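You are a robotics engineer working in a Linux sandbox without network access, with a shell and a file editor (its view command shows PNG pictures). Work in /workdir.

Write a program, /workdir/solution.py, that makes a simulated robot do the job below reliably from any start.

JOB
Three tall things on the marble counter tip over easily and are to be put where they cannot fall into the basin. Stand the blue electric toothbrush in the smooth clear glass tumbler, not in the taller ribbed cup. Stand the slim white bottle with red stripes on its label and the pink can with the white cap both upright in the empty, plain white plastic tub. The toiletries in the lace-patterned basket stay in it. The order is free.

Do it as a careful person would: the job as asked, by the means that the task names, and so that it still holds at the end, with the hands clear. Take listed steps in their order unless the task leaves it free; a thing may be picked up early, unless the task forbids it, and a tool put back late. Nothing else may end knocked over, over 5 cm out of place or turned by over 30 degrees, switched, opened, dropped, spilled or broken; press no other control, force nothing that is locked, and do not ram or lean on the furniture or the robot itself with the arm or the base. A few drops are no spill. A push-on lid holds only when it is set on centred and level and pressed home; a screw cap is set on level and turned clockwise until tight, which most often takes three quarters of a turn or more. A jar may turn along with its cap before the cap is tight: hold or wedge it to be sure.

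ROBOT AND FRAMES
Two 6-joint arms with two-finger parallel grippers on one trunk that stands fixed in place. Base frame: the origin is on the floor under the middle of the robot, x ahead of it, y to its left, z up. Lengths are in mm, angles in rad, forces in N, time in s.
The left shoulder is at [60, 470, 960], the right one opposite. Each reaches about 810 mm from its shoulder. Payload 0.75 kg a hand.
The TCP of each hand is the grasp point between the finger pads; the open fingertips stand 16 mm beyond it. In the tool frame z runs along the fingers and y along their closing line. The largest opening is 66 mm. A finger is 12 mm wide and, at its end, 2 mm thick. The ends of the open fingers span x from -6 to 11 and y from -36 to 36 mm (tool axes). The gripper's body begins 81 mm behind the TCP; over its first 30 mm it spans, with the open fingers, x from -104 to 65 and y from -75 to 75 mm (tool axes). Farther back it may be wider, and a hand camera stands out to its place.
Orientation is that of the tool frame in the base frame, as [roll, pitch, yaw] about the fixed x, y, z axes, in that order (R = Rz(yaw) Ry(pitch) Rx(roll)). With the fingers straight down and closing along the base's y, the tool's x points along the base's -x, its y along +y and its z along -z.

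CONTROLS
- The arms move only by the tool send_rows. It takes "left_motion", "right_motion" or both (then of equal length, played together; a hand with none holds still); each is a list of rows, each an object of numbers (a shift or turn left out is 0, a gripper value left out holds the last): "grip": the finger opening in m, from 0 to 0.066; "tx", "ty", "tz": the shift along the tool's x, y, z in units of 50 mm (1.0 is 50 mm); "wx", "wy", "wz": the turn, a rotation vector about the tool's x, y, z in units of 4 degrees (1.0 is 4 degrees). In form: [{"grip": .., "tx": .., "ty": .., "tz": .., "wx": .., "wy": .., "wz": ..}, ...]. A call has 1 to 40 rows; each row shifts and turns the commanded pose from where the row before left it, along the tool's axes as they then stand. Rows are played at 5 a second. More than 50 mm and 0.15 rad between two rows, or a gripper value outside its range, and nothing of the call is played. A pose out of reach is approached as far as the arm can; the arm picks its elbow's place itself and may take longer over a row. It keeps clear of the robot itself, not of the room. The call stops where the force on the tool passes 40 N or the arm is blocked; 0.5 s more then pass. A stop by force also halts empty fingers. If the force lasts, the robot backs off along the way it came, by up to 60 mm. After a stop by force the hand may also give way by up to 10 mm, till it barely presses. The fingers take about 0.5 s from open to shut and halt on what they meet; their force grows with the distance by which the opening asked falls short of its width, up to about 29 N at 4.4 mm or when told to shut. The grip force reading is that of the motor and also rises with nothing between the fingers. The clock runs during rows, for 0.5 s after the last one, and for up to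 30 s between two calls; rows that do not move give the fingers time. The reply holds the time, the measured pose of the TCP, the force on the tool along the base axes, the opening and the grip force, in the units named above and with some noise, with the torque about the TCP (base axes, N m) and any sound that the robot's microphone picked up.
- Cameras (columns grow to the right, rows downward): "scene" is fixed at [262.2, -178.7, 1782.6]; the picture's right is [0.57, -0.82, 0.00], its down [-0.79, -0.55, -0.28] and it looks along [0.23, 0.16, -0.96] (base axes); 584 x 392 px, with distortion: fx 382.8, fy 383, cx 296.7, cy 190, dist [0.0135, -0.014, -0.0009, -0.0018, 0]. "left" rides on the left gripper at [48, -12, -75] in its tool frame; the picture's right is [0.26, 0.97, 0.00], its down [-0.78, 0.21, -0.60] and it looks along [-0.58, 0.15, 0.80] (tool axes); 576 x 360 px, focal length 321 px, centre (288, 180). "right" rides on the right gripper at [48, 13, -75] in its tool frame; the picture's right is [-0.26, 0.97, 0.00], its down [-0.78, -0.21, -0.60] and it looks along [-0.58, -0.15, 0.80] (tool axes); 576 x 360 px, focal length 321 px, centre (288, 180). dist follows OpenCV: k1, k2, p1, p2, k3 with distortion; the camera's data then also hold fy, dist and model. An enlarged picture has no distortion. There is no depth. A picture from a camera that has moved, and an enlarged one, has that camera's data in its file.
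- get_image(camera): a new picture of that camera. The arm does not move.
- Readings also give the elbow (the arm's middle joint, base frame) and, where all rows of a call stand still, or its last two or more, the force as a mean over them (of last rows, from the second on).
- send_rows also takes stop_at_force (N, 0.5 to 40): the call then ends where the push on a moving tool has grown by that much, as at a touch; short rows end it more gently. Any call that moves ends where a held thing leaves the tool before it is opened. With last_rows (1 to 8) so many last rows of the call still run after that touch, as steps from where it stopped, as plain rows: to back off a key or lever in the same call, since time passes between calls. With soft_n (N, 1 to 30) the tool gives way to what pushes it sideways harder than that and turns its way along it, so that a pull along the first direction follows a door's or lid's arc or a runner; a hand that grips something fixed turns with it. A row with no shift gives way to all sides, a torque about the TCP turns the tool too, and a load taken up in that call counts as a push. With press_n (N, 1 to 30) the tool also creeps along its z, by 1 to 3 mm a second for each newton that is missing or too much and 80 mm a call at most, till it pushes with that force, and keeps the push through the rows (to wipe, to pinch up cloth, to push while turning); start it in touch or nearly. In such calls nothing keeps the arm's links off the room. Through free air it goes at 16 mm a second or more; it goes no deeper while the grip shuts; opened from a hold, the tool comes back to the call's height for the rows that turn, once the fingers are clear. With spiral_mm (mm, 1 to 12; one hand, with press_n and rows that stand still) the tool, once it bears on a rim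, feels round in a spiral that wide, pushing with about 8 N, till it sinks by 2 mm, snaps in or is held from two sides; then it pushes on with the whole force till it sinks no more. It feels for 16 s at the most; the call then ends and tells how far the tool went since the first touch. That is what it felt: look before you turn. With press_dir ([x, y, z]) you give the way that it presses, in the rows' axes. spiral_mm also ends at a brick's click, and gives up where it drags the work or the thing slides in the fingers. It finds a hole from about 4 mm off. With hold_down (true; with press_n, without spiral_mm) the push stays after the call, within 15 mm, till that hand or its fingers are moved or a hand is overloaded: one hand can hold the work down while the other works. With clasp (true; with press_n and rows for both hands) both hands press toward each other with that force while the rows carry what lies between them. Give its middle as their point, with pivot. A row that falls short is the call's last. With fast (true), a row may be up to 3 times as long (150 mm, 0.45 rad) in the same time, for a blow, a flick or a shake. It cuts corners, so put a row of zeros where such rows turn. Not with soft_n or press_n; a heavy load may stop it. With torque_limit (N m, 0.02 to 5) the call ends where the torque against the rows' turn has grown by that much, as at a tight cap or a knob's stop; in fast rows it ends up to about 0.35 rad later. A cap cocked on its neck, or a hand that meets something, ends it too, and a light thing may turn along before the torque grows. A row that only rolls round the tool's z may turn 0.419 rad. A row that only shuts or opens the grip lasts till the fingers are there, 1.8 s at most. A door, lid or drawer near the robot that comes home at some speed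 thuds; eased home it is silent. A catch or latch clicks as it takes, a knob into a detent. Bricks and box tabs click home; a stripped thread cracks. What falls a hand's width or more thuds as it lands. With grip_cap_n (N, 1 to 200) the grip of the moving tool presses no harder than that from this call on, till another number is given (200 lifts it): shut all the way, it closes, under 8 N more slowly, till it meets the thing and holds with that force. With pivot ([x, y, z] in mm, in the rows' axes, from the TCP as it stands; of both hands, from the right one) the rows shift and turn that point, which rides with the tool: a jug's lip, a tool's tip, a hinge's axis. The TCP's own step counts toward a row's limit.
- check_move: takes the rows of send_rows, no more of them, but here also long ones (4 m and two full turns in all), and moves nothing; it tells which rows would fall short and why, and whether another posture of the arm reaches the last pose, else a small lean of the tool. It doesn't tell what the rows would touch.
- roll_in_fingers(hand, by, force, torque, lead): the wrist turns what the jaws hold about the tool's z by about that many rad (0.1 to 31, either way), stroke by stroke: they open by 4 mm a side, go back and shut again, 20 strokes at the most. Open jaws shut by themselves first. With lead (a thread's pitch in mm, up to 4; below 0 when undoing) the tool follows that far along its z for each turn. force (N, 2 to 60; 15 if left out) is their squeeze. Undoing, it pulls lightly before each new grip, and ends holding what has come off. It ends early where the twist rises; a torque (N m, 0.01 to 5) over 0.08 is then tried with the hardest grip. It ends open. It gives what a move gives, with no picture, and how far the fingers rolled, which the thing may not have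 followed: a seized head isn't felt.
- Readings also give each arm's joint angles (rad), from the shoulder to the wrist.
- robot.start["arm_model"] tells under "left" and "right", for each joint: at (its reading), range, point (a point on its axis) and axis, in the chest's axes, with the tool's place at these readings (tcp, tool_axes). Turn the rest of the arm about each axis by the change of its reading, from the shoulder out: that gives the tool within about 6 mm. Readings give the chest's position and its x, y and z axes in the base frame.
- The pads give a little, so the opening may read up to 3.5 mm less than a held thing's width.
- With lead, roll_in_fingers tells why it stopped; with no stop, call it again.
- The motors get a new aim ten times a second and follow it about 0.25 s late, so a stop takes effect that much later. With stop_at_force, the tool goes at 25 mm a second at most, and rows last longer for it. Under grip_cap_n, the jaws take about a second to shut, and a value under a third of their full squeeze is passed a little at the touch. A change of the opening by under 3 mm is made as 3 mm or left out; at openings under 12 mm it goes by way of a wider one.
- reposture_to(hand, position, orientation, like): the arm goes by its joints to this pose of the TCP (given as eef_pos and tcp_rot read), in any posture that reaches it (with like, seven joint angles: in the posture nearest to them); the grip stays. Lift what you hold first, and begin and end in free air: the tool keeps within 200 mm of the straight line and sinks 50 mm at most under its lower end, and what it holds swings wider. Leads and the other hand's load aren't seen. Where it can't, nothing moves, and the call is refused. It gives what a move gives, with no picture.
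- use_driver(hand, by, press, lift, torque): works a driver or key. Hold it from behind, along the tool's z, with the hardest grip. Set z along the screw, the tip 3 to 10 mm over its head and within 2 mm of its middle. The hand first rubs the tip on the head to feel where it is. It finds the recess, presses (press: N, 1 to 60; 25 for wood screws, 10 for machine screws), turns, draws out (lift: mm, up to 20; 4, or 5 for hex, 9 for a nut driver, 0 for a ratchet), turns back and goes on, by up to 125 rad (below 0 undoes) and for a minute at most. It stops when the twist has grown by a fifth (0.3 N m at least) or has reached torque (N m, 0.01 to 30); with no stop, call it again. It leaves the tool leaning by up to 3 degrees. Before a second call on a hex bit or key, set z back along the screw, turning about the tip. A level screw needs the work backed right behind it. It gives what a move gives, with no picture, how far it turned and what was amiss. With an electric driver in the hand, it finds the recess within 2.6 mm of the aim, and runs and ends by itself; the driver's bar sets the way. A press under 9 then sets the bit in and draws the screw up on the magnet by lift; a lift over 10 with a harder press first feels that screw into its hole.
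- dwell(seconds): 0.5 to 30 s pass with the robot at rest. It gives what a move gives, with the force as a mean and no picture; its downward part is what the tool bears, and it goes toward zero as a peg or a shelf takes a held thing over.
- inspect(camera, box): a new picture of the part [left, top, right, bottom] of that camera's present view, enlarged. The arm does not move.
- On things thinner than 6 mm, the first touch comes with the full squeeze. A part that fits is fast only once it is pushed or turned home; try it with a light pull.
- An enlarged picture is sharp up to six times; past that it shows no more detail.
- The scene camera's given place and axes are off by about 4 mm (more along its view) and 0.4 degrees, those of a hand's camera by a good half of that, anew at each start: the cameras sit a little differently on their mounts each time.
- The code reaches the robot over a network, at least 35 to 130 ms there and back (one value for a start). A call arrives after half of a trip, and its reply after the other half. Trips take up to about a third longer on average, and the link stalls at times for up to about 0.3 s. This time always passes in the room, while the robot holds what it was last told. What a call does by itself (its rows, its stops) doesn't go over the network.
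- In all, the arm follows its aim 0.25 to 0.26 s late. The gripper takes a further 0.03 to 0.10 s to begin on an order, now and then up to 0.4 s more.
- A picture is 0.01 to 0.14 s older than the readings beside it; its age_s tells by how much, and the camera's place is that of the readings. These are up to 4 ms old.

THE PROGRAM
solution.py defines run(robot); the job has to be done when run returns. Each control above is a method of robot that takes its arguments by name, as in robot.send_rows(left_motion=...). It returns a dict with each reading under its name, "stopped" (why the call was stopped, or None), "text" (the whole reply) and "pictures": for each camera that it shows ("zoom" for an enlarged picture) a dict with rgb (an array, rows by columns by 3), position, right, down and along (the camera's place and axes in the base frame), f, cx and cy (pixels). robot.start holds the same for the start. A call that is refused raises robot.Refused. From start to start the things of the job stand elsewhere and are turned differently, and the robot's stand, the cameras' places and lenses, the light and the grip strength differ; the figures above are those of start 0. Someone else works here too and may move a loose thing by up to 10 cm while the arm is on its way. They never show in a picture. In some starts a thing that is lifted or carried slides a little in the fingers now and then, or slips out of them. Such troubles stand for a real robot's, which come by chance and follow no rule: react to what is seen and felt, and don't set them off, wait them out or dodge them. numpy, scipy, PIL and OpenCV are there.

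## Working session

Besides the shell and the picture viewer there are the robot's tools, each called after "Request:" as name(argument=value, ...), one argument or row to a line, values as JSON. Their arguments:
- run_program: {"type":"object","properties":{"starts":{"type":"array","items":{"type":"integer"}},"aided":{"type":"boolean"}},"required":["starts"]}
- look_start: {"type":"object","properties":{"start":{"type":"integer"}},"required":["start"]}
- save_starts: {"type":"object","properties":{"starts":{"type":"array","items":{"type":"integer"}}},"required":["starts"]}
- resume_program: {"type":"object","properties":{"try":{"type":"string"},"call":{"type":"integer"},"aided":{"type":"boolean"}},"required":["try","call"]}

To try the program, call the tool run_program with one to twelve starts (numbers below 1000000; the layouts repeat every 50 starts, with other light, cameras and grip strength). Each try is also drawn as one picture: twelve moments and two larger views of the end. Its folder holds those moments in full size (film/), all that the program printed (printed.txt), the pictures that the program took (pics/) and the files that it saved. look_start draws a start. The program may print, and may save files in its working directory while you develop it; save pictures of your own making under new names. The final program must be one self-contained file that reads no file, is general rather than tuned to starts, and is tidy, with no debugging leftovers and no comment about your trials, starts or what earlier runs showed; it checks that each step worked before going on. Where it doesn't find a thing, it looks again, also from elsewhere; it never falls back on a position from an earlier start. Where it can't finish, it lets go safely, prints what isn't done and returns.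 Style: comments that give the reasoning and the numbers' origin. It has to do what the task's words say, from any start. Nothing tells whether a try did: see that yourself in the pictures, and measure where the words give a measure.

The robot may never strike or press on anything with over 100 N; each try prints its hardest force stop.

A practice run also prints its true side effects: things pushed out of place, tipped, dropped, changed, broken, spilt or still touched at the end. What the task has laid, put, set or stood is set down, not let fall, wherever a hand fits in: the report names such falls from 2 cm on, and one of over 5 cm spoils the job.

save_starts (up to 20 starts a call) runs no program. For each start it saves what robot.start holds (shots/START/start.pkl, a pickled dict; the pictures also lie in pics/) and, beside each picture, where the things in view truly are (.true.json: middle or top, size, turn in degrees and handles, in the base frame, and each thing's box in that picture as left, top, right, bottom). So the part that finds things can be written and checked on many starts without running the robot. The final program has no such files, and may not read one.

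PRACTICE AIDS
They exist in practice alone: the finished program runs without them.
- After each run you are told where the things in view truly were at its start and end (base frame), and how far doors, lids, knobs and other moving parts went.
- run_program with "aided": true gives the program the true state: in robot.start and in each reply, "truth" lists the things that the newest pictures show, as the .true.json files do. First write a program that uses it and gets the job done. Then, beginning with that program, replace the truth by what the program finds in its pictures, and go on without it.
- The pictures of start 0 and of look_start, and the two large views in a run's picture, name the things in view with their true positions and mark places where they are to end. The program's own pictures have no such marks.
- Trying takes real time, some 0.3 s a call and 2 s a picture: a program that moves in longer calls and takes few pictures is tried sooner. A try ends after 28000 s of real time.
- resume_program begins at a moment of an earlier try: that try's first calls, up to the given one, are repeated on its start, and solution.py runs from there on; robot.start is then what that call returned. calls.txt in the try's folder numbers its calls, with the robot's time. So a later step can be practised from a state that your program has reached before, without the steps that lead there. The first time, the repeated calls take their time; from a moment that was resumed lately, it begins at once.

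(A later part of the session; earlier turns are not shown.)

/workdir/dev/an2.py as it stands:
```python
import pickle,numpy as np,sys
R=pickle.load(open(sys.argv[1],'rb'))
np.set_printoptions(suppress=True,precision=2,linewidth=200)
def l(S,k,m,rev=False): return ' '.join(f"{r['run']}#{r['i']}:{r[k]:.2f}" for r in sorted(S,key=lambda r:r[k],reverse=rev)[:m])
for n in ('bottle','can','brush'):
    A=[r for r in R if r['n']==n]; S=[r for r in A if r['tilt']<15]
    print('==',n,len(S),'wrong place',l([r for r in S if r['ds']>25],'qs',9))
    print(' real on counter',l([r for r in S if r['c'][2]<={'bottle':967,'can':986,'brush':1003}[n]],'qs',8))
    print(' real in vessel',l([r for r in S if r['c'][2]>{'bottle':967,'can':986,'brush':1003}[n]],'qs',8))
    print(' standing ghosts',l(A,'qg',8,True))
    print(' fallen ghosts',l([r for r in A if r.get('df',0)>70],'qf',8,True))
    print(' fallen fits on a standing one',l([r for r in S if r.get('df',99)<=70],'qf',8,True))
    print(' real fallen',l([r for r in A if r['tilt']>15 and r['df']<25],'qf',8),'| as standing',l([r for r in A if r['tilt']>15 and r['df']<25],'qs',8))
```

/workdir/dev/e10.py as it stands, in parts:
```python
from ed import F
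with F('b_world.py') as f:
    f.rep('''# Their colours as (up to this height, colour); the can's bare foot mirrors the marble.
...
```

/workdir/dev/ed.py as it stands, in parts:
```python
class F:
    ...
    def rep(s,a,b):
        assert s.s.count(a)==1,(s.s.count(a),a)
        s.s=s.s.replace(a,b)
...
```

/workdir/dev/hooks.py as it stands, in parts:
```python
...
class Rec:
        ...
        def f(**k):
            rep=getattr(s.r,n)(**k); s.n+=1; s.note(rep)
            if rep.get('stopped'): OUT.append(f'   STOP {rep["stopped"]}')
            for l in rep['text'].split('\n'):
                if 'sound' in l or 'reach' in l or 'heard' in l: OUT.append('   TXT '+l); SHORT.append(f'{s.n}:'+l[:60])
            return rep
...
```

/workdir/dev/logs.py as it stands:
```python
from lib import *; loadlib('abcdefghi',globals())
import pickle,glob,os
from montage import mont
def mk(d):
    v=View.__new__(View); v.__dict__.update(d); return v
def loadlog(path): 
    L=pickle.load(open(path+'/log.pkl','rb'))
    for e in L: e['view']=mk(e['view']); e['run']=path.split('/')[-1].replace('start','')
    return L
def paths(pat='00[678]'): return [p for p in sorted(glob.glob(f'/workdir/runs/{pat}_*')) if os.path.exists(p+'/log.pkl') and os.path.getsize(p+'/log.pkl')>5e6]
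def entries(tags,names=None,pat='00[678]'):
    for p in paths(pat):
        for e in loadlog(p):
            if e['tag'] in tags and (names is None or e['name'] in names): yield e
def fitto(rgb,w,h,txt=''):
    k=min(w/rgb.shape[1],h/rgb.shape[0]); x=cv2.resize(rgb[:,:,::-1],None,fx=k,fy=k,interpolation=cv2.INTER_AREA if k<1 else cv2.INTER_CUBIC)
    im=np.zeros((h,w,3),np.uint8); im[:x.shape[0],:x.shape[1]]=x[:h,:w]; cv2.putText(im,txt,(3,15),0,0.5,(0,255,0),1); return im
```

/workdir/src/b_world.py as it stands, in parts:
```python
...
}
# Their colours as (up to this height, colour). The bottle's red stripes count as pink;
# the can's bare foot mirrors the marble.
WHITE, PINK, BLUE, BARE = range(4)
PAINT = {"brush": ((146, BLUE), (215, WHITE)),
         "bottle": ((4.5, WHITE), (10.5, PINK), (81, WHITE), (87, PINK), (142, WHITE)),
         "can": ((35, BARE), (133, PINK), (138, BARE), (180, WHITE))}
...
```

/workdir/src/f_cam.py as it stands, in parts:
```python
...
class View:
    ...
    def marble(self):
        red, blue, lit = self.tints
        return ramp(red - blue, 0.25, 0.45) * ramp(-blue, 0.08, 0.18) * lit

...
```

View /tmp/show.png

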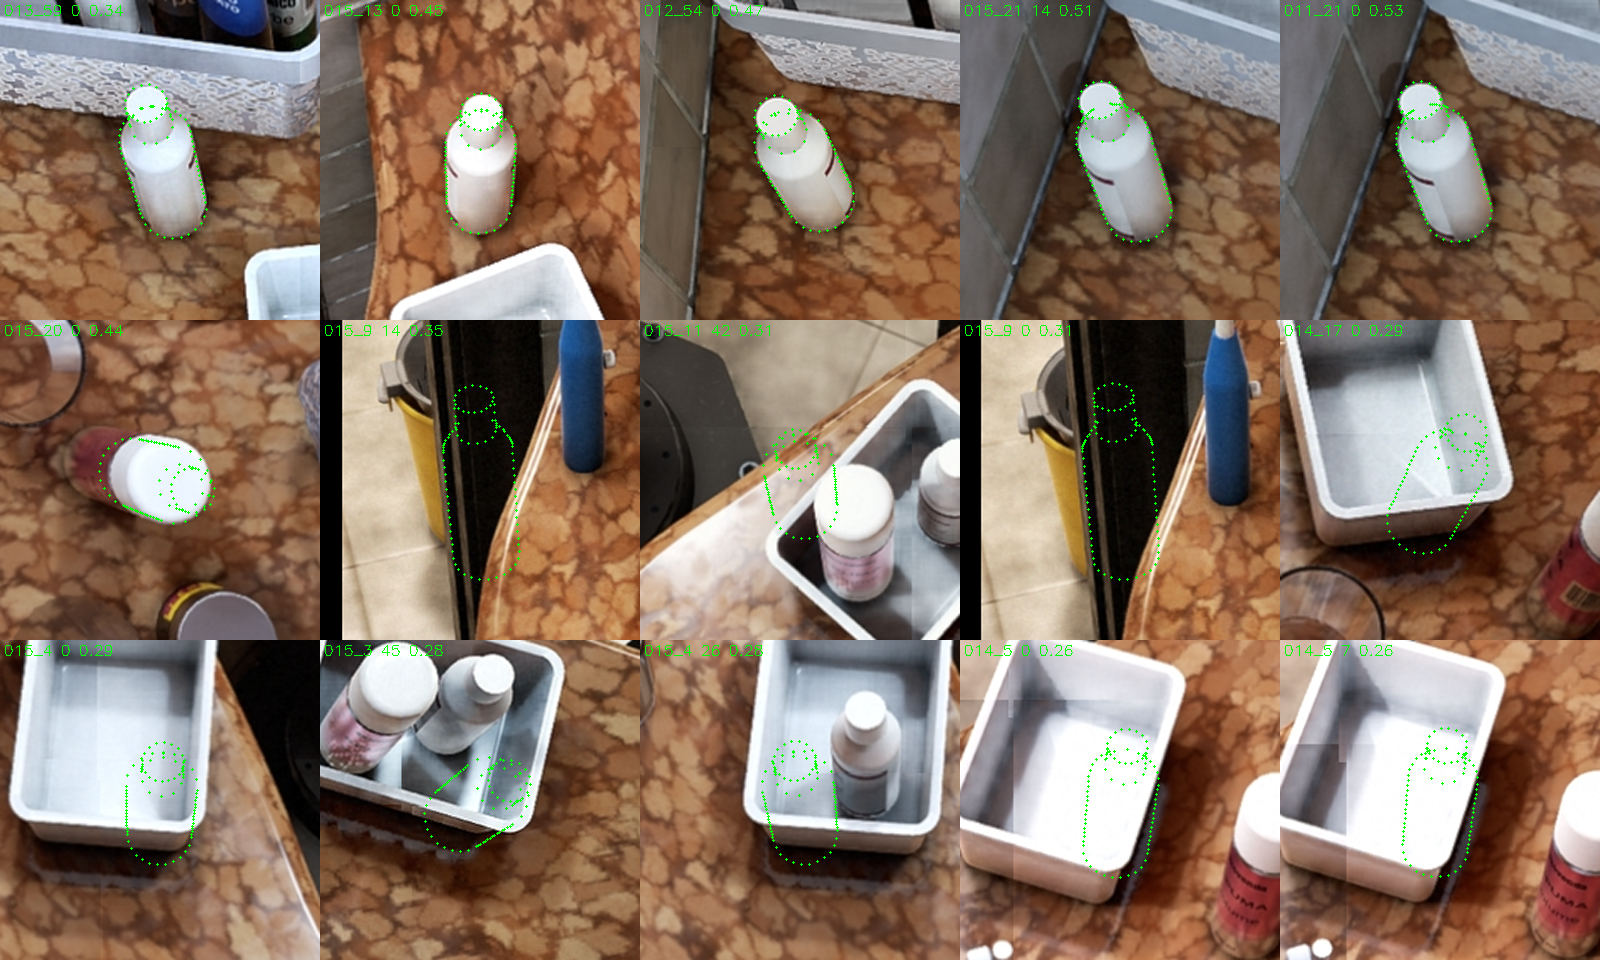

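```bash
cd /workdir/dev; cat > e11.py <<'E'
from ed import F
with F('b_world.py') as f:
    f.rep('''# Their colours as (up to this height, colour). The bottle's red stripes count as pink;
# the can's bare foot mirrors the marble.
''','''# Their colours as (up to this height, colour). The bottle's upper red stripe counts as pink.
# Its lower one is too like the marble round it to tell, as is the can's mirroring foot.
''')
    f.rep('((4.5, WHITE), (10.5, PINK), (81, WHITE)','((11, BARE), (81, WHITE)')
E
python e11.py; python tlean1.py; cp /tmp/show.png /tmp/show1.png; rm /tmp/fall2.log; (time python tfall2.py /tmp/fall2.pkl 0.35) > /tmp/fall2.log 2>&1 &
```

```text
016_61_14 90 qs 0.28 qf 0.48 df 9 ft 90
016_61_143 90 qs 0.29 qf 0.49 df 9 ft 89
016_61_215 90 qs 0.29 qf 0.48 df 9 ft 89
016_61_253 90 qs 0.28 qf 0.49 df 9 ft 90
016_61_273 90 qs 0.28 qf 0.48 df 9 ft 89
016_61_366 90 qs 0.29 qf 0.49 df 10 ft 89
016_65_43 34 qs 0.23 qf 0.45 df 6 ft 26
016_65_60 31 qs 0.23 qf 0.51 df 3 ft 33
016_65_73 31 qs 0.21 qf 0.48 df 4 ft 36
016_67_39 55 qs 0.31 qf 0.57 df 13 ft 53
016_68_12 50 qs 0.29 qf 0.44 df 5 ft 51
016_68_31 50 qs 0.27 qf 0.45 df 9 ft 55
016_68_46 50 qs 0.27 qf 0.45 df 9 ft 55
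016_69_39 57 qs 0.31 qf 0.60 df 4 ft 61
016_69_58 56 qs 0.35 qf 0.61 df 3 ft 60
016_71_12 61 qs 0.32 qf 0.61 df 9 ft 70
016_71_30 61 qs 0.32 qf 0.60 df 9 ft 71
016_71_46 61 qs 0.32 qf 0.60 df 10 ft 72
ghosts [('015_11_27', 0.42), ('015_11_15', 0.41), ('011_22_22', 0.35), ('012_33_0', 0.33), ('012_33_13', 0.33), ('011_30_22', 0.3), ('013_53_0', 0.28), ('015_9_0', 0.28)]
standing [('014_14_31', 0.3, 0.39, 22), ('014_14_19', 0.3, 0.38, 22), ('014_14_12', 0.29, 0.37, 22), ('014_14_64', 0.33, 0.4, 22), ('014_14_45', 0.33, 0.4, 22), ('015_21_27', 0.36, 0.42, 22), ('012_54_39', 0.43, 0.47, 14), ('013_59_13', 0.36, 0.38, 86)]
```

```bash
cd /workdir/dev; for i in $(seq 56); do [ -s /tmp/fall2.log ] && break; sleep 10; done; cat /tmp/fall2.log; python an2.py /tmp/fall2.pkl | head -7;  python /tmp/v2.py /tmp/fall2.pkl >/dev/null
```

```text
160

real	7m38.131s
user	14m56.206s
sys	0m3.532s
== bottle 107 wrong place 
 real on counter 013_59#0:0.28 015_4#0:0.34 015_13#0:0.41 012_54#0:0.41 015_21#14:0.45 011_21#0:0.46 012_33#0:0.46 015_11#0:0.54
 real in vessel 014_14#12:0.29 012_34#13:0.31 011_19#32:0.32 011_21#13:0.33 013_58#47:0.33 011_29#13:0.34 011_20#13:0.34 015_4#26:0.34
 standing ghosts 015_9#0:0.32 015_18#48:0.30 015_6#22:0.30 012_33#26:0.30 015_18#0:0.30 011_25#13:0.29 011_22#48:0.29 011_25#0:0.29
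 fallen ghosts 015_11#42:0.16 011_21#13:0.09 012_33#26:0.08 012_35#18:0.08 015_4#26:0.06 015_20#13:0.05 013_53#41:0.05 014_2#20:0.05
 fallen fits on a standing one 013_56#0:0.35 012_56#0:0.35 011_25#0:0.35 013_30#43:0.34 012_32#0:0.34 015_15#0:0.33 013_52#0:0.30 012_52#0:0.30
 real fallen 012_52#28:0.38 015_15#20:0.48 014_7#47:0.82 014_7#33:0.86 | as standing 015_15#20:0.23 014_7#33:0.33 012_52#28:0.33 014_7#47:0.36
```

```bash
cd /workdir && ls && ls dev src && wc -l src/*.py && cat src/a_head.py src/b_world.py
```

```text
dev
pics
runs
shots
solution.py
src
start0
dev:
aided1.py
an2.py
build.py
cache_scene.py
calib.py
col.py
drop.py
drop2.py
e10.py
e11.py
e4.py
e5.py
e6.py
e7.py
e8.py
e9.py
ed.py
fspan.py
geo.py
h_bottle.png
h_brush.png
h_can.png
hooks.py
lib.py
logs.py
m0.png
m1.png
m2.png
m3.png
m_survey.py
montage.py
o.png
o2.png
pert.py
show.py
stats.py
summ.py
t1.py
t2.py
t3.py
t4.py
t5.py
t6.py
t7.py
t8.py
tdrift.py
teval.py
tfall0.py
tfall1.py
tfall2.py
tfalse.py
tforce.py
tghost.py
thand.py
theld.py
theld2.py
theld3.py
theld4.py
tlean0.py
tlean1.py
tlie.py
tlie2.py
toff.py
tplan.py
tq.py
tres.py
truth.py
tsink.py
tstripe.py

src:
a_head.py
b_world.py
c_arm.py
d_plan.py
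e_drive.py
f_cam.py
g_fit.py
h_hand.py
i_scene.py
k_work.py
   54 src/a_head.py
  157 src/b_world.py
  178 src/c_arm.py
  217 src/d_plan.py
  100 src/e_drive.py
  107 src/f_cam.py
  189 src/g_fit.py
   45 src/h_hand.py
  321 src/i_scene.py
  482 src/k_work.py
 1850 total
"""Stand the toothbrush in the tumbler, and the bottle and the can in the tub.

Lengths are in mm, angles in rad, all in the robot's base frame.
"""
import itertools
from dataclasses import dataclass, replace
from functools import cached_property, lru_cache

import cv2
import numpy as np
from scipy.spatial.transform import Rotation

UP = np.array([0.0, 0.0, 1.0])
COUNTER = 895.0  # height of the marble top


class Trouble(Exception):
    """A step did not work; the caller looks again and decides how to go on."""


class Stopped(Trouble):
    """The robot cut a move short."""


class Unseen(Trouble):
    """A hand's camera does not show a thing where it should be."""


def unit(v):
    return v / np.linalg.norm(v, axis=-1, keepdims=True)


def heading(angle):
    return np.stack([np.cos(angle), np.sin(angle), np.zeros_like(angle)], -1)


def turned(vector, angle):
    """A vector turned about the vertical."""
    return Rotation.from_rotvec(angle * UP).apply(vector)


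def ramp(value, low, high):
    return np.clip((value - low) / (high - low), 0, 1)


def grid(*ranges):
    """All combinations of the values, one to a row."""
    return np.stack(np.meshgrid(*ranges, indexing="ij"), -1).reshape(-1, len(ranges)).astype(float)


def wrap(angle):
    return (angle + np.pi) % (2 * np.pi) - np.pi


# ---------------------------------------------------------------------------
# The things and the room. All sizes were measured in enlarged pictures.
# ---------------------------------------------------------------------------

# Outlines of the three tall things, as (height over the foot, radius).
PROFILE = {
    "brush": np.array([(0, 15), (106, 15), (123, 12.2), (146, 7.3), (146.5, 6.1), (172, 4.7),
                       (203, 3.6), (215, 4.8)]),
    "bottle": np.array([(0, 22), (99, 22), (103, 20.1), (116, 12.7), (142, 12.2)]),
    "can": np.array([(0, 22.7), (176, 22.7), (178.8, 21.5), (180, 18.7)]),
}
# Their colours as (up to this height, colour). The bottle's upper red stripe counts as pink.
# Its lower one is too like the marble round it to tell, as is the can's mirroring foot.
WHITE, PINK, BLUE, BARE = range(4)
PAINT = {"brush": ((146, BLUE), (215, WHITE)),
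         "bottle": ((11, BARE), (81, WHITE), (87, PINK), (142, WHITE)),
         "can": ((35, BARE), (133, PINK), (138, BARE), (180, WHITE))}
# Lines that run round them, as (height, weight). They are short, but little else tells
# height and distance, so they count more than the outline.
SEAMS = {"brush": ((146, 3),), "bottle": ((116, 3), (142, 2)), "can": ((133, 1.5), (138, 1.5))}
PLAIN_FROM = {"brush": 100, "bottle": 99, "can": 139}  # above this there is no print or button
BALANCE = {"brush": 71.0, "bottle": 60.0, "can": 90.0}  # middle of the outline's volume
# How far each can slide down in the fingers till the pads' lower edges reach its top.
SLIDE_ROOM = {"brush": 55.0, "bottle": 30.0, "can": 50.0}
HOME = {"brush": "glass", "bottle": "tub", "can": "tub"}
FLOOR = {"glass": 12.0, "tub": 4.0}  # inner floor over the counter
RIM = {"glass": 92.0, "tub": 78.0}
GLASS_RADIUS = 38.5  # middle of the tumbler's rim
TUB_HALF = np.array([62.2, 79.6])  # outer edge of the tub's lip
TUB_CORNER = 14.0
TUB_FLOOR_HALF = np.array([49.0, 66.5])
# The marble's edge along the back wall, the side wall and the front, and the basin in it.
# Like the fixtures below, they are given for the room in its middle place.
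MARBLE_EDGE = np.array([(843, -700), (843, 319), (500, 319), (487, 270), (458, 180), (432, 130),
                        (400, 85), (352, 0), (298, -100), (262, -200), (249, -300), (246, -700)])
BASIN, BASIN_HALF = np.array([509.0, -466.0]), np.array([174.0, 223.0])


def radius_at(name, height):
    return np.interp(height, *PROFILE[name].T)


def length_of(name):
    return PROFILE[name][-1, 0]


@dataclass
class Grip:
    """Where a thing is held, and how wide the fingers open before and after."""
    height: float  # over its foot
    depth: float  # of the TCP beyond its axis
    opening: float
    release: float


OPEN = 66.0
# A standing thing is held high up, so that it hangs plumb and the hand stays over the rims:
# the brush by its neck (far from its button at 90, and well within the pads), the others by
# their caps. Beside the can, the fingers leave the bottle with no more room than they need.
GRIP = {"brush": Grip(160, 3, OPEN, OPEN), "bottle": Grip(127, 0, OPEN, 57),
        "can": Grip(140, 0, OPEN, OPEN)}
# A fallen one is held where there is room, at best at its middle. For the marble's sake,
# the fingers stay 7 mm short and open by 9 mm a side.
FALLEN_GRIPS = {name: [Grip(h, -7, *[2 * radius_at(name, h) + 18] * 2) for h in heights]
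                for name, heights in (("brush", (55, 128)), ("bottle", (60, 35, 85, 127)),
                                      ("can", (90, 60, 30, 115, 145)))}


@dataclass
class Thing:
    """A loose thing: the middle of its foot, its axis and (the tub) its turn."""
    name: str
    foot: np.ndarray
    axis: np.ndarray
    yaw: float = 0.0

    @property
    def upright(self):
        return self.axis[2] > 0.98

    def at(self, height):
        return self.foot + np.multiply.outer(height, self.axis)

    def moved(self, by):
        return replace(self, foot=self.foot + by)


def prism(x, y, top, half=(0, 0), yaw=0.0, radius=0.0, wall=0.0):
    """An upright solid: a rectangle grown by radius; with wall, only its shell."""
    return (x, y, COUNTER + top, half[0], half[1], yaw, radius, wall)


def fixtures(shift, walls=True):
    """What stands fixed round the work, given the room's shift against the robot."""
    solids = np.array([
        prism(1330, 0, 2000, half=(500, 2000)),  # back wall with the mirror's frame
        prism(838, 825, 2000, half=(500, 500)),  # door post
        prism(930, 813, 2000, half=(500, 500)),  # tiled side wall
    ] * walls + [
        prism(750, 142, 128, half=(55, 130), yaw=-0.12, radius=16),  # basket
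        prism(768, 125, 215, half=(5, 95), yaw=-0.12, radius=28),  # its back row
        prism(712, 64, 237, half=(28, 0), yaw=0.79, radius=14),  # gel tube in it
        prism(714, 143, 177, radius=19),  # deodorant in it
        prism(719, 208, 143, half=(0, 30), yaw=-0.09, radius=10),  # floss card in it
        prism(804, -105, 56, radius=31),  # wax tin
        prism(794, -188, 125, radius=43),  # ribbed cup
        prism(752, -490, 85, half=(0, 105), radius=42),  # taps
        prism(640, -493, 300, half=(120, 0), radius=16),  # spout
    ])
    solids[:, :2] += shift
    return solids


def solids_of(thing):
    """Prisms that enclose a loose thing."""
    x, y, z = thing.foot
    if thing.name == "glass":
        return [prism(x, y, RIM["glass"], radius=GLASS_RADIUS, wall=2)]
    if thing.name == "tub":
        return [prism(x, y, RIM["tub"], TUB_HALF - TUB_CORNER, thing.yaw, TUB_CORNER - 4, wall=4)]
    # (from, to, radius): the brush's button and head stand out to 23 and 20.
    parts = {"brush": [(0, 100, 23), (100, 140, 15), (140, 195, 8), (195, 215, 20)],
             "bottle": [(0, 108, 22), (108, 142, 13)],
             "can": [(0, 180, 23)]}[thing.name]
    lean = np.hypot(*thing.axis[:2])
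    yaw = np.arctan2(thing.axis[1], thing.axis[0])
    solids = []
    for low, high, radius in parts:
        x, y, _ = thing.at((low + high) / 2)
        top = max(thing.at(low)[2], thing.at(high)[2]) + radius * lean - COUNTER
        solids.append(prism(x, y, top, ((high - low) / 2 * lean, 0), yaw, radius))
    return solids


def gather(room, things, without=()):
    loose = [s for t in things.values() if t.name not in without for s in solids_of(t)]
    return np.vstack([room] + loose)


def gap_to(solids, centres, radii):
    """Least gap between spheres (..., k, 3) and the solids or the counter."""
    c = centres.astype(np.float32)
    gap = c[..., 2] - np.float32(COUNTER)
    for x, y, top, hx, hy, yaw, radius, wall in solids.astype(np.float32):
        dx, dy = c[..., 0] - x, c[..., 1] - y
        u = np.abs(dx * np.cos(yaw) + dy * np.sin(yaw)) - hx
        v = np.abs(dy * np.cos(yaw) - dx * np.sin(yaw)) - hy
        side = np.sqrt(np.maximum(u, 0) ** 2 + np.maximum(v, 0) ** 2) - radius
        side += np.minimum(np.maximum(u, v), 0)
        if wall:
            side = np.abs(side) - wall
        over = c[..., 2] - top
        outside = np.sqrt(np.maximum(side, 0) ** 2 + np.maximum(over, 0) ** 2)
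        gap = np.minimum(gap, outside + np.minimum(np.maximum(side, over), 0))
    return (gap - radii).min(-1)
```

```bash
cd /workdir && cat src/f_cam.py src/g_fit.py
```

```text
# ---------------------------------------------------------------------------
# Pictures
# ---------------------------------------------------------------------------

GRAIN = 0.03  # a change of log brightness per pixel that grain and soft shade stay under


class View:
    """A picture with its camera: a pinhole, as enlarged and hand pictures are."""

    def __init__(self, picture):
        self.rgb = picture["rgb"]
        self.position = np.asarray(picture["position"], float)
        self.axes = np.array([picture["right"], picture["down"], picture["along"]], float)
        self.f = picture["f"]
        self.centre = np.array([picture["cx"], picture["cy"]]) - 0.5  # in array indices
        self.size = np.array(self.rgb.shape[1::-1])

    def project(self, points):
        local = (points - self.position) @ self.axes.T
        return local[..., :2] / np.maximum(local[..., 2:], 1.0) * self.f + self.centre

    def pixels_per_mm(self, point):
        return self.f / np.linalg.norm(point - self.position)

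    @cached_property
    def tints(self):
        """Logarithms of red and blue over green, which the light's strength leaves alone.

        They are about (0, 0) for white, (0.35, -0.35) for the marble, (0.9, 0) for the
        can and (-0.6, 0.45) for the brush; colour casts move them by 0.07. The third
        is 0 for what is as dark as the robot, and 1 for what is lighter.
        """
        image = np.log(cv2.GaussianBlur(self.rgb.astype(np.float32), (0, 0), 0.8) + 8)
        return image[..., 0] - image[..., 1], image[..., 2] - image[..., 1], ramp(image.max(-1), 3.5, 4.2)

    @cached_property
    def colours(self):
        """How white, pink and blue each pixel is, from 0 to 1; nothing counts as bare."""
        red, blue, lit = self.tints
        return np.dstack([ramp(np.hypot(red, blue), 0.42, 0.22) * lit,
                          ramp(red + blue, 0.2, 0.4) * ramp(red, 0.1, 0.25),
                          ramp(blue - red, 0.3, 0.6), np.zeros_like(lit)])

    @cached_property
    def marble(self):
        red, blue, lit = self.tints
        return ramp(red - blue, 0.25, 0.45) * ramp(-blue, 0.08, 0.18) * lit

    @cached_property
    def edges(self):
        """Each pixel's edge as (cos, sin) of its normal's doubled angle.

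        It is 1 long on the crest of any clear edge, faint or strong, so that a white
        cap before grey tiles counts as much as a black finger does.
        """
        image = np.log(self.rgb.astype(np.float32) + 16)
        # Taking off a wider blur leaves little of the soft shading on round things.
        image = cv2.GaussianBlur(image, (0, 0), 0.7) - cv2.GaussianBlur(image, (0, 0), 3.0)
        gy, gx = np.gradient(image, axis=(0, 1))
        xx, yy, xy = (gx * gx).mean(-1), (gy * gy).mean(-1), (gx * gy).mean(-1)
        crest = cv2.dilate(xx + yy, np.ones((7, 7))) + GRAIN ** 2
        return np.dstack([xx - yy, 2 * xy]) / crest[..., None]

    @cached_property
    def busy(self):
        return cv2.GaussianBlur(np.linalg.norm(self.edges, axis=-1), (0, 0), 5)

    def blurred_edges(self, blur):
        """The edges, widened for a rough search; their crests stay 1 high."""
        return cv2.GaussianBlur(self.edges, (0, 0), blur) * np.float32(np.hypot(1, blur))


def sample(image, pixels):
    """The image at pixels of shape (n, m, 2); 0 outside of it."""
    return cv2.remap(image, pixels.astype(np.float32), None, cv2.INTER_LINEAR)


def enlarge(robot, low, high, tiles=1):
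    """The scene camera's view of a box, pieced together from tiles x tiles enlargements."""
    whole = View(robot.start["pictures"]["scene"])
    pixels = whole.project(grid(*zip(low, high)))
    first = np.clip(pixels.min(0), 0, whole.size - 40)
    last = np.clip(pixels.max(0), first + 40, whole.size)
    step = (last - first) / tiles
    parts = []
    for cell in itertools.product(range(tiles), repeat=2):
        box = np.concatenate([np.maximum(first + step * cell - 4, 0),
                              np.minimum(first + step * cell + step + 4, whole.size)])
        parts.append(robot.inspect(camera="scene", box=[int(b) for b in box])["pictures"]["zoom"])
    if tiles == 1:
        return View(parts[0])
    f = min(part["f"] for part in parts)
    centre = (whole.centre - first) * f / whole.f
    size = tuple(int(n) for n in (last - first) * f / whole.f)
    total = np.zeros(size[::-1] + (4,), np.float32)
    for part in map(View, parts):
        scale = f / part.f
        move = np.column_stack([scale * np.eye(2), centre - scale * part.centre])
        # Each has its own exposure. They fade into one another, lest the seam pass for an edge.
        x, y = (np.minimum(np.arange(n), np.arange(n)[::-1]).clip(0.1, 30) for n in part.size)
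        weighted = np.dstack([part.rgb, np.ones(part.size[::-1])]) * np.outer(y, x)[..., None]
        total += cv2.warpAffine(weighted.astype(np.float32), move, size)
    rgb = (total[..., :3] / np.maximum(total[..., 3:], 1e-6)).round().astype(np.uint8)
    return View({**parts[0], "rgb": rgb, "f": f, "cx": centre[0] + 0.5, "cy": centre[1] + 0.5})


# ---------------------------------------------------------------------------
# Fitting shapes to a picture. A shape is drawn for many guesses at once, as
# strokes, which should lie on edges, and patches, which should show a colour.
# ---------------------------------------------------------------------------

class Lathe:
    """How a round thing looks. Angles round its axis count from the camera's side."""

    def __init__(self, name):
        profile = PROFILE[name]
        knots = np.vstack([(0, 0), profile, (profile[-1, 0], 0)]).astype(float)
        sides = np.diff(knots, axis=0)
        self.knots = knots[:-1]
        self.normals = unit(sides[:, ::-1] * [-1, 1]) + [0, 1e-9]  # (along, outward)
        # Either half of the outline climbs each band of the profile at the angle where
        # that turns away from the camera, and runs round the knots from band to band.
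        # A stroke's end is (height, radius, band, other band, share of the other's angle).
        strokes, patches = [], []
        tops, colours = map(np.array, zip(*PAINT[name]))
        for band, (knot, side) in enumerate(zip(knots, sides)):
            length = np.linalg.norm(side)
            turn = np.linalg.det(self.normals[[band, band - 1]])
            if band and turn > 0:
                cuts = np.linspace(0, 1, 2 + int(knot[1] / 4 * min(1, 2 * turn)))
                strokes += [[(*knot, band - 1, band, t) for t in pair]
                            for pair in itertools.pairwise(cuts)]
            if side[0] > 0:
                cuts = np.linspace(0, 1, 2 + int(length / 7))
                strokes += [[(*(knot + t * side), band, band, 0) for t in pair]
                            for pair in itertools.pairwise(cuts)]
            # Patches are 18 mm long at most, and end where the paint changes.
            changes = (tops[(tops > knot[0]) & (tops < knot[0] + side[0])] - knot[0]) / side[0]
            for low, high in itertools.pairwise([0, *changes, 1]) if band else ():
                cuts = np.linspace(low, high, 2 + int(length * (high - low) / 18))
                patches += [(*(knot + (a + b) / 2 * side), band, share, length * (b - a))
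                            for a, b in itertools.pairwise(cuts)
                            for share in (-0.7, -0.24, 0.24, 0.7)]
        weights = [1.0] * len(strokes)
        for height, weight in SEAMS[name]:
            # The angle of band 0, the foot's underside, stands for 0 here. A seam round
            # the very top runs the other way, as it encloses the bright top face.
            band = np.searchsorted(profile[:, 0], height)
            cuts = np.linspace(0, 1, 6)[::1 if height == length_of(name) else -1]
            strokes += [[(height, radius_at(name, height), 0, band, t) for t in pair]
                        for pair in itertools.pairwise(cuts)]
            weights += [weight] * 5
        self.stroke_table, self.weights = np.array(strokes), np.array(weights)
        self.patch_table = np.array(patches)
        self.stroke_colours = colours[np.searchsorted(tops, self.stroke_table[:, 0, 0])]
        self.patch_colours = colours[np.searchsorted(tops, self.patch_table[:, 0])]
        self.plain = self.patch_table[:, 0] > PLAIN_FROM[name]

    def seen_from(self, eye, foot, axis):
        """The things' own axes, the eye in them, and the angle where each band turns away."""
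        along = ((eye - foot) * axis).sum(-1, keepdims=True)
        toward = eye - foot - along * axis
        apart = np.linalg.norm(toward, axis=-1, keepdims=True) + 1e-6
        frame = np.stack([axis, toward / apart, np.cross(axis, toward) / apart], 1)
        slope = self.normals[:, 0] / self.normals[:, 1]
        cone = self.knots[:, 1] - slope * (along - self.knots[:, 0])
        limits = np.arccos(np.clip(cone / apart, -1, 1))
        limits[:, 0] = 0
        return frame, along, apart, limits

    @staticmethod
    def points(foot, frame, height, radius, angle):
        local = np.stack([np.broadcast_to(height, angle.shape), radius * np.cos(angle),
                          radius * np.sin(angle)], -1)
        return foot[:, None] + local @ frame

    def strokes(self, eye, foot, axis):
        frame, along, _, limits = self.seen_from(eye, foot, axis)
        height, radius, first, second, share = self.stroke_table.reshape(-1, 5).T
        angle = limits[:, first.astype(int)] * (1 - share) + limits[:, second.astype(int)] * share
        # A band that faces the camera all round, or nowhere, has no outline.
        shown = (first != second) | ((angle > 0) & (angle < np.pi))
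        # Except from well above, a seam round the very top is the outline itself.
        shown &= (first > 0) | (height < self.knots[-1, 0]) | (along > height + 200)
        right, left = (self.points(foot, frame, height, radius, s * angle) for s in (1, -1))
        starts = np.hstack([right[:, ::2], left[:, 1::2]])
        ends = np.hstack([right[:, 1::2], left[:, ::2]])
        weights = np.tile(shown[:, ::2] * self.weights, 2)
        return starts, ends, weights, np.tile(self.stroke_colours, 2)

    def patches(self, eye, foot, axis):
        frame, along, apart, limits = self.seen_from(eye, foot, axis)
        height, radius, band, share, length = self.patch_table.T
        limit, normal = limits[:, band.astype(int)], self.normals[band.astype(int)]
        angle = limit * share
        facing = normal[:, 0] * (along - height) + normal[:, 1] * (apart * np.cos(angle) - radius)
        area = np.maximum(facing, 0) * length * radius * limit
        area /= area.sum(-1, keepdims=True) + 1e-9
        return self.points(foot, frame, height, radius, angle), area, self.patch_colours


LATHES = {name: Lathe(name) for name in PROFILE}


def pick(found, colours):
    return found[:, np.arange(len(colours)), colours]


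class Judge:
    """Tells how well shapes fit a picture, forgiving about blur pixels of misfit.

    The last four are numbers or maps over the picture: how much an edge, a white
    and a blue pixel count there, and whether the view is free.
    """

    def __init__(self, view, blur, edge=1.0, white=1.0, blue=1.0, seen=1.0):
        self.view, self.blur = view, blur
        inside = np.pad(np.ones(view.size[::-1] - 12, np.float32), 6)  # the border is no edge
        ones = np.ones_like(inside)
        self.edges = np.dstack([view.blurred_edges(blur) * (ones * edge)[..., None], inside * seen])
        colours = view.colours * np.dstack([ones * white, ones, ones * blue, ones])
        self.colours = cv2.GaussianBlur(colours, (0, 0), blur)
        # Seen at a grazing angle, as along an outline, pink and blue turn pale.
        self.rims = np.maximum(self.colours, self.colours[..., :1] * np.float32([1, 0.6, 0.6, 0]))

    def outline(self, starts, ends, weight, colours, doubt=60):
        """How much of the strokes lies on edges and parts their colour from another.

        Strokes run anticlockwise round their colour. doubt pixels of them are taken to
        fail, so that no short piece wins by chance. Also gives the share in sight.
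        """
        a, b = self.view.project(starts), self.view.project(ends)
        dx, dy = np.moveaxis(b - a, -1, 0)
        length = np.hypot(dx, dy) + 1e-6
        middle, outward = (a + b) / 2, np.stack([-dy, dx], -1) / length[..., None]
        found = sample(self.edges, middle)
        edge = ((dy * dy - dx * dx) * found[..., 0] - 2 * dx * dy * found[..., 1]) / length ** 2
        near = 1.5 + self.blur
        inner, outer, beyond = (pick(sample(self.rims, middle + d * outward), colours)
                                for d in (-near, near, near + 6))
        # White in shade may be duller than what is round it. Pink and blue must not go on
        # beyond, else a highlight within them would pass for their outline.
        step = np.where(np.equal(colours, WHITE), np.maximum(inner - outer, 0),
                        inner - np.maximum(outer, beyond))
        length = length * weight + 1e-9
        seen = length * found[..., 2]
        matched = (seen * (np.minimum(edge, 1) + 0.7 * step)).sum(-1)
        return matched / (seen.sum(-1) + doubt), seen.sum(-1) / length.sum(-1)

    def paint(self, points, area, colours):
        """How much of what is in sight of the patches shows their colours."""
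        pixels = self.view.project(points)
        area = area * sample(self.edges, pixels)[..., 2]
        return (area * pick(sample(self.colours, pixels), colours)).sum(-1) / (area.sum(-1) + 0.1)

    def mean(self, image, points, area):
        """The mean of a map over those of the patches that are in sight."""
        pixels = self.view.project(points)
        area = area * sample(self.edges, pixels)[..., 2]
        return (area * sample(image, pixels)).sum(-1) / (area.sum(-1) + 0.01)


def in_parts(score, guesses):
    return np.concatenate([score(guesses[i:i + 2000]) for i in range(0, len(guesses), 2000)])


def best_apart(guesses, scores, apart, count):
    """The best guesses, each differing from all better ones by more than apart."""
    order = np.argsort(-scores)[:4000]
    picks = []
    while len(order) and len(picks) < count:
        picks.append(guesses[order[0]])
        order = order[(np.abs(guesses[order] - picks[-1]) > apart).any(-1)]
    return np.array(picks)


def climb(score, guesses, spread, rounds):
    """Improves each guess by random tries; gives them and their scores, best first.

    The cloud of tries takes on the shape of its best ones, and so follows ridges.
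    """
    rng = np.random.default_rng(0)
    count, size = guesses.shape
    cloud = np.tile(np.diag(np.square(spread, dtype=float)), (count, 1, 1))
    for _ in range(rounds):
        steps = rng.standard_normal((count, 64, size)) @ np.linalg.cholesky(cloud).swapaxes(1, 2)
        steps[:, 0] = 0
        scores = score((guesses[:, None] + steps).reshape(-1, size)).reshape(count, -1)
        elite = np.take_along_axis(steps, np.argsort(-scores)[:, :8, None], 1)
        guesses = guesses + np.average(elite, 1, 0.7 ** np.arange(8))
        cloud = 0.45 * cloud + 0.55 * elite.swapaxes(1, 2) @ elite / 8
    scores = score(guesses)
    return guesses[np.argsort(-scores)], -np.sort(-scores)
```

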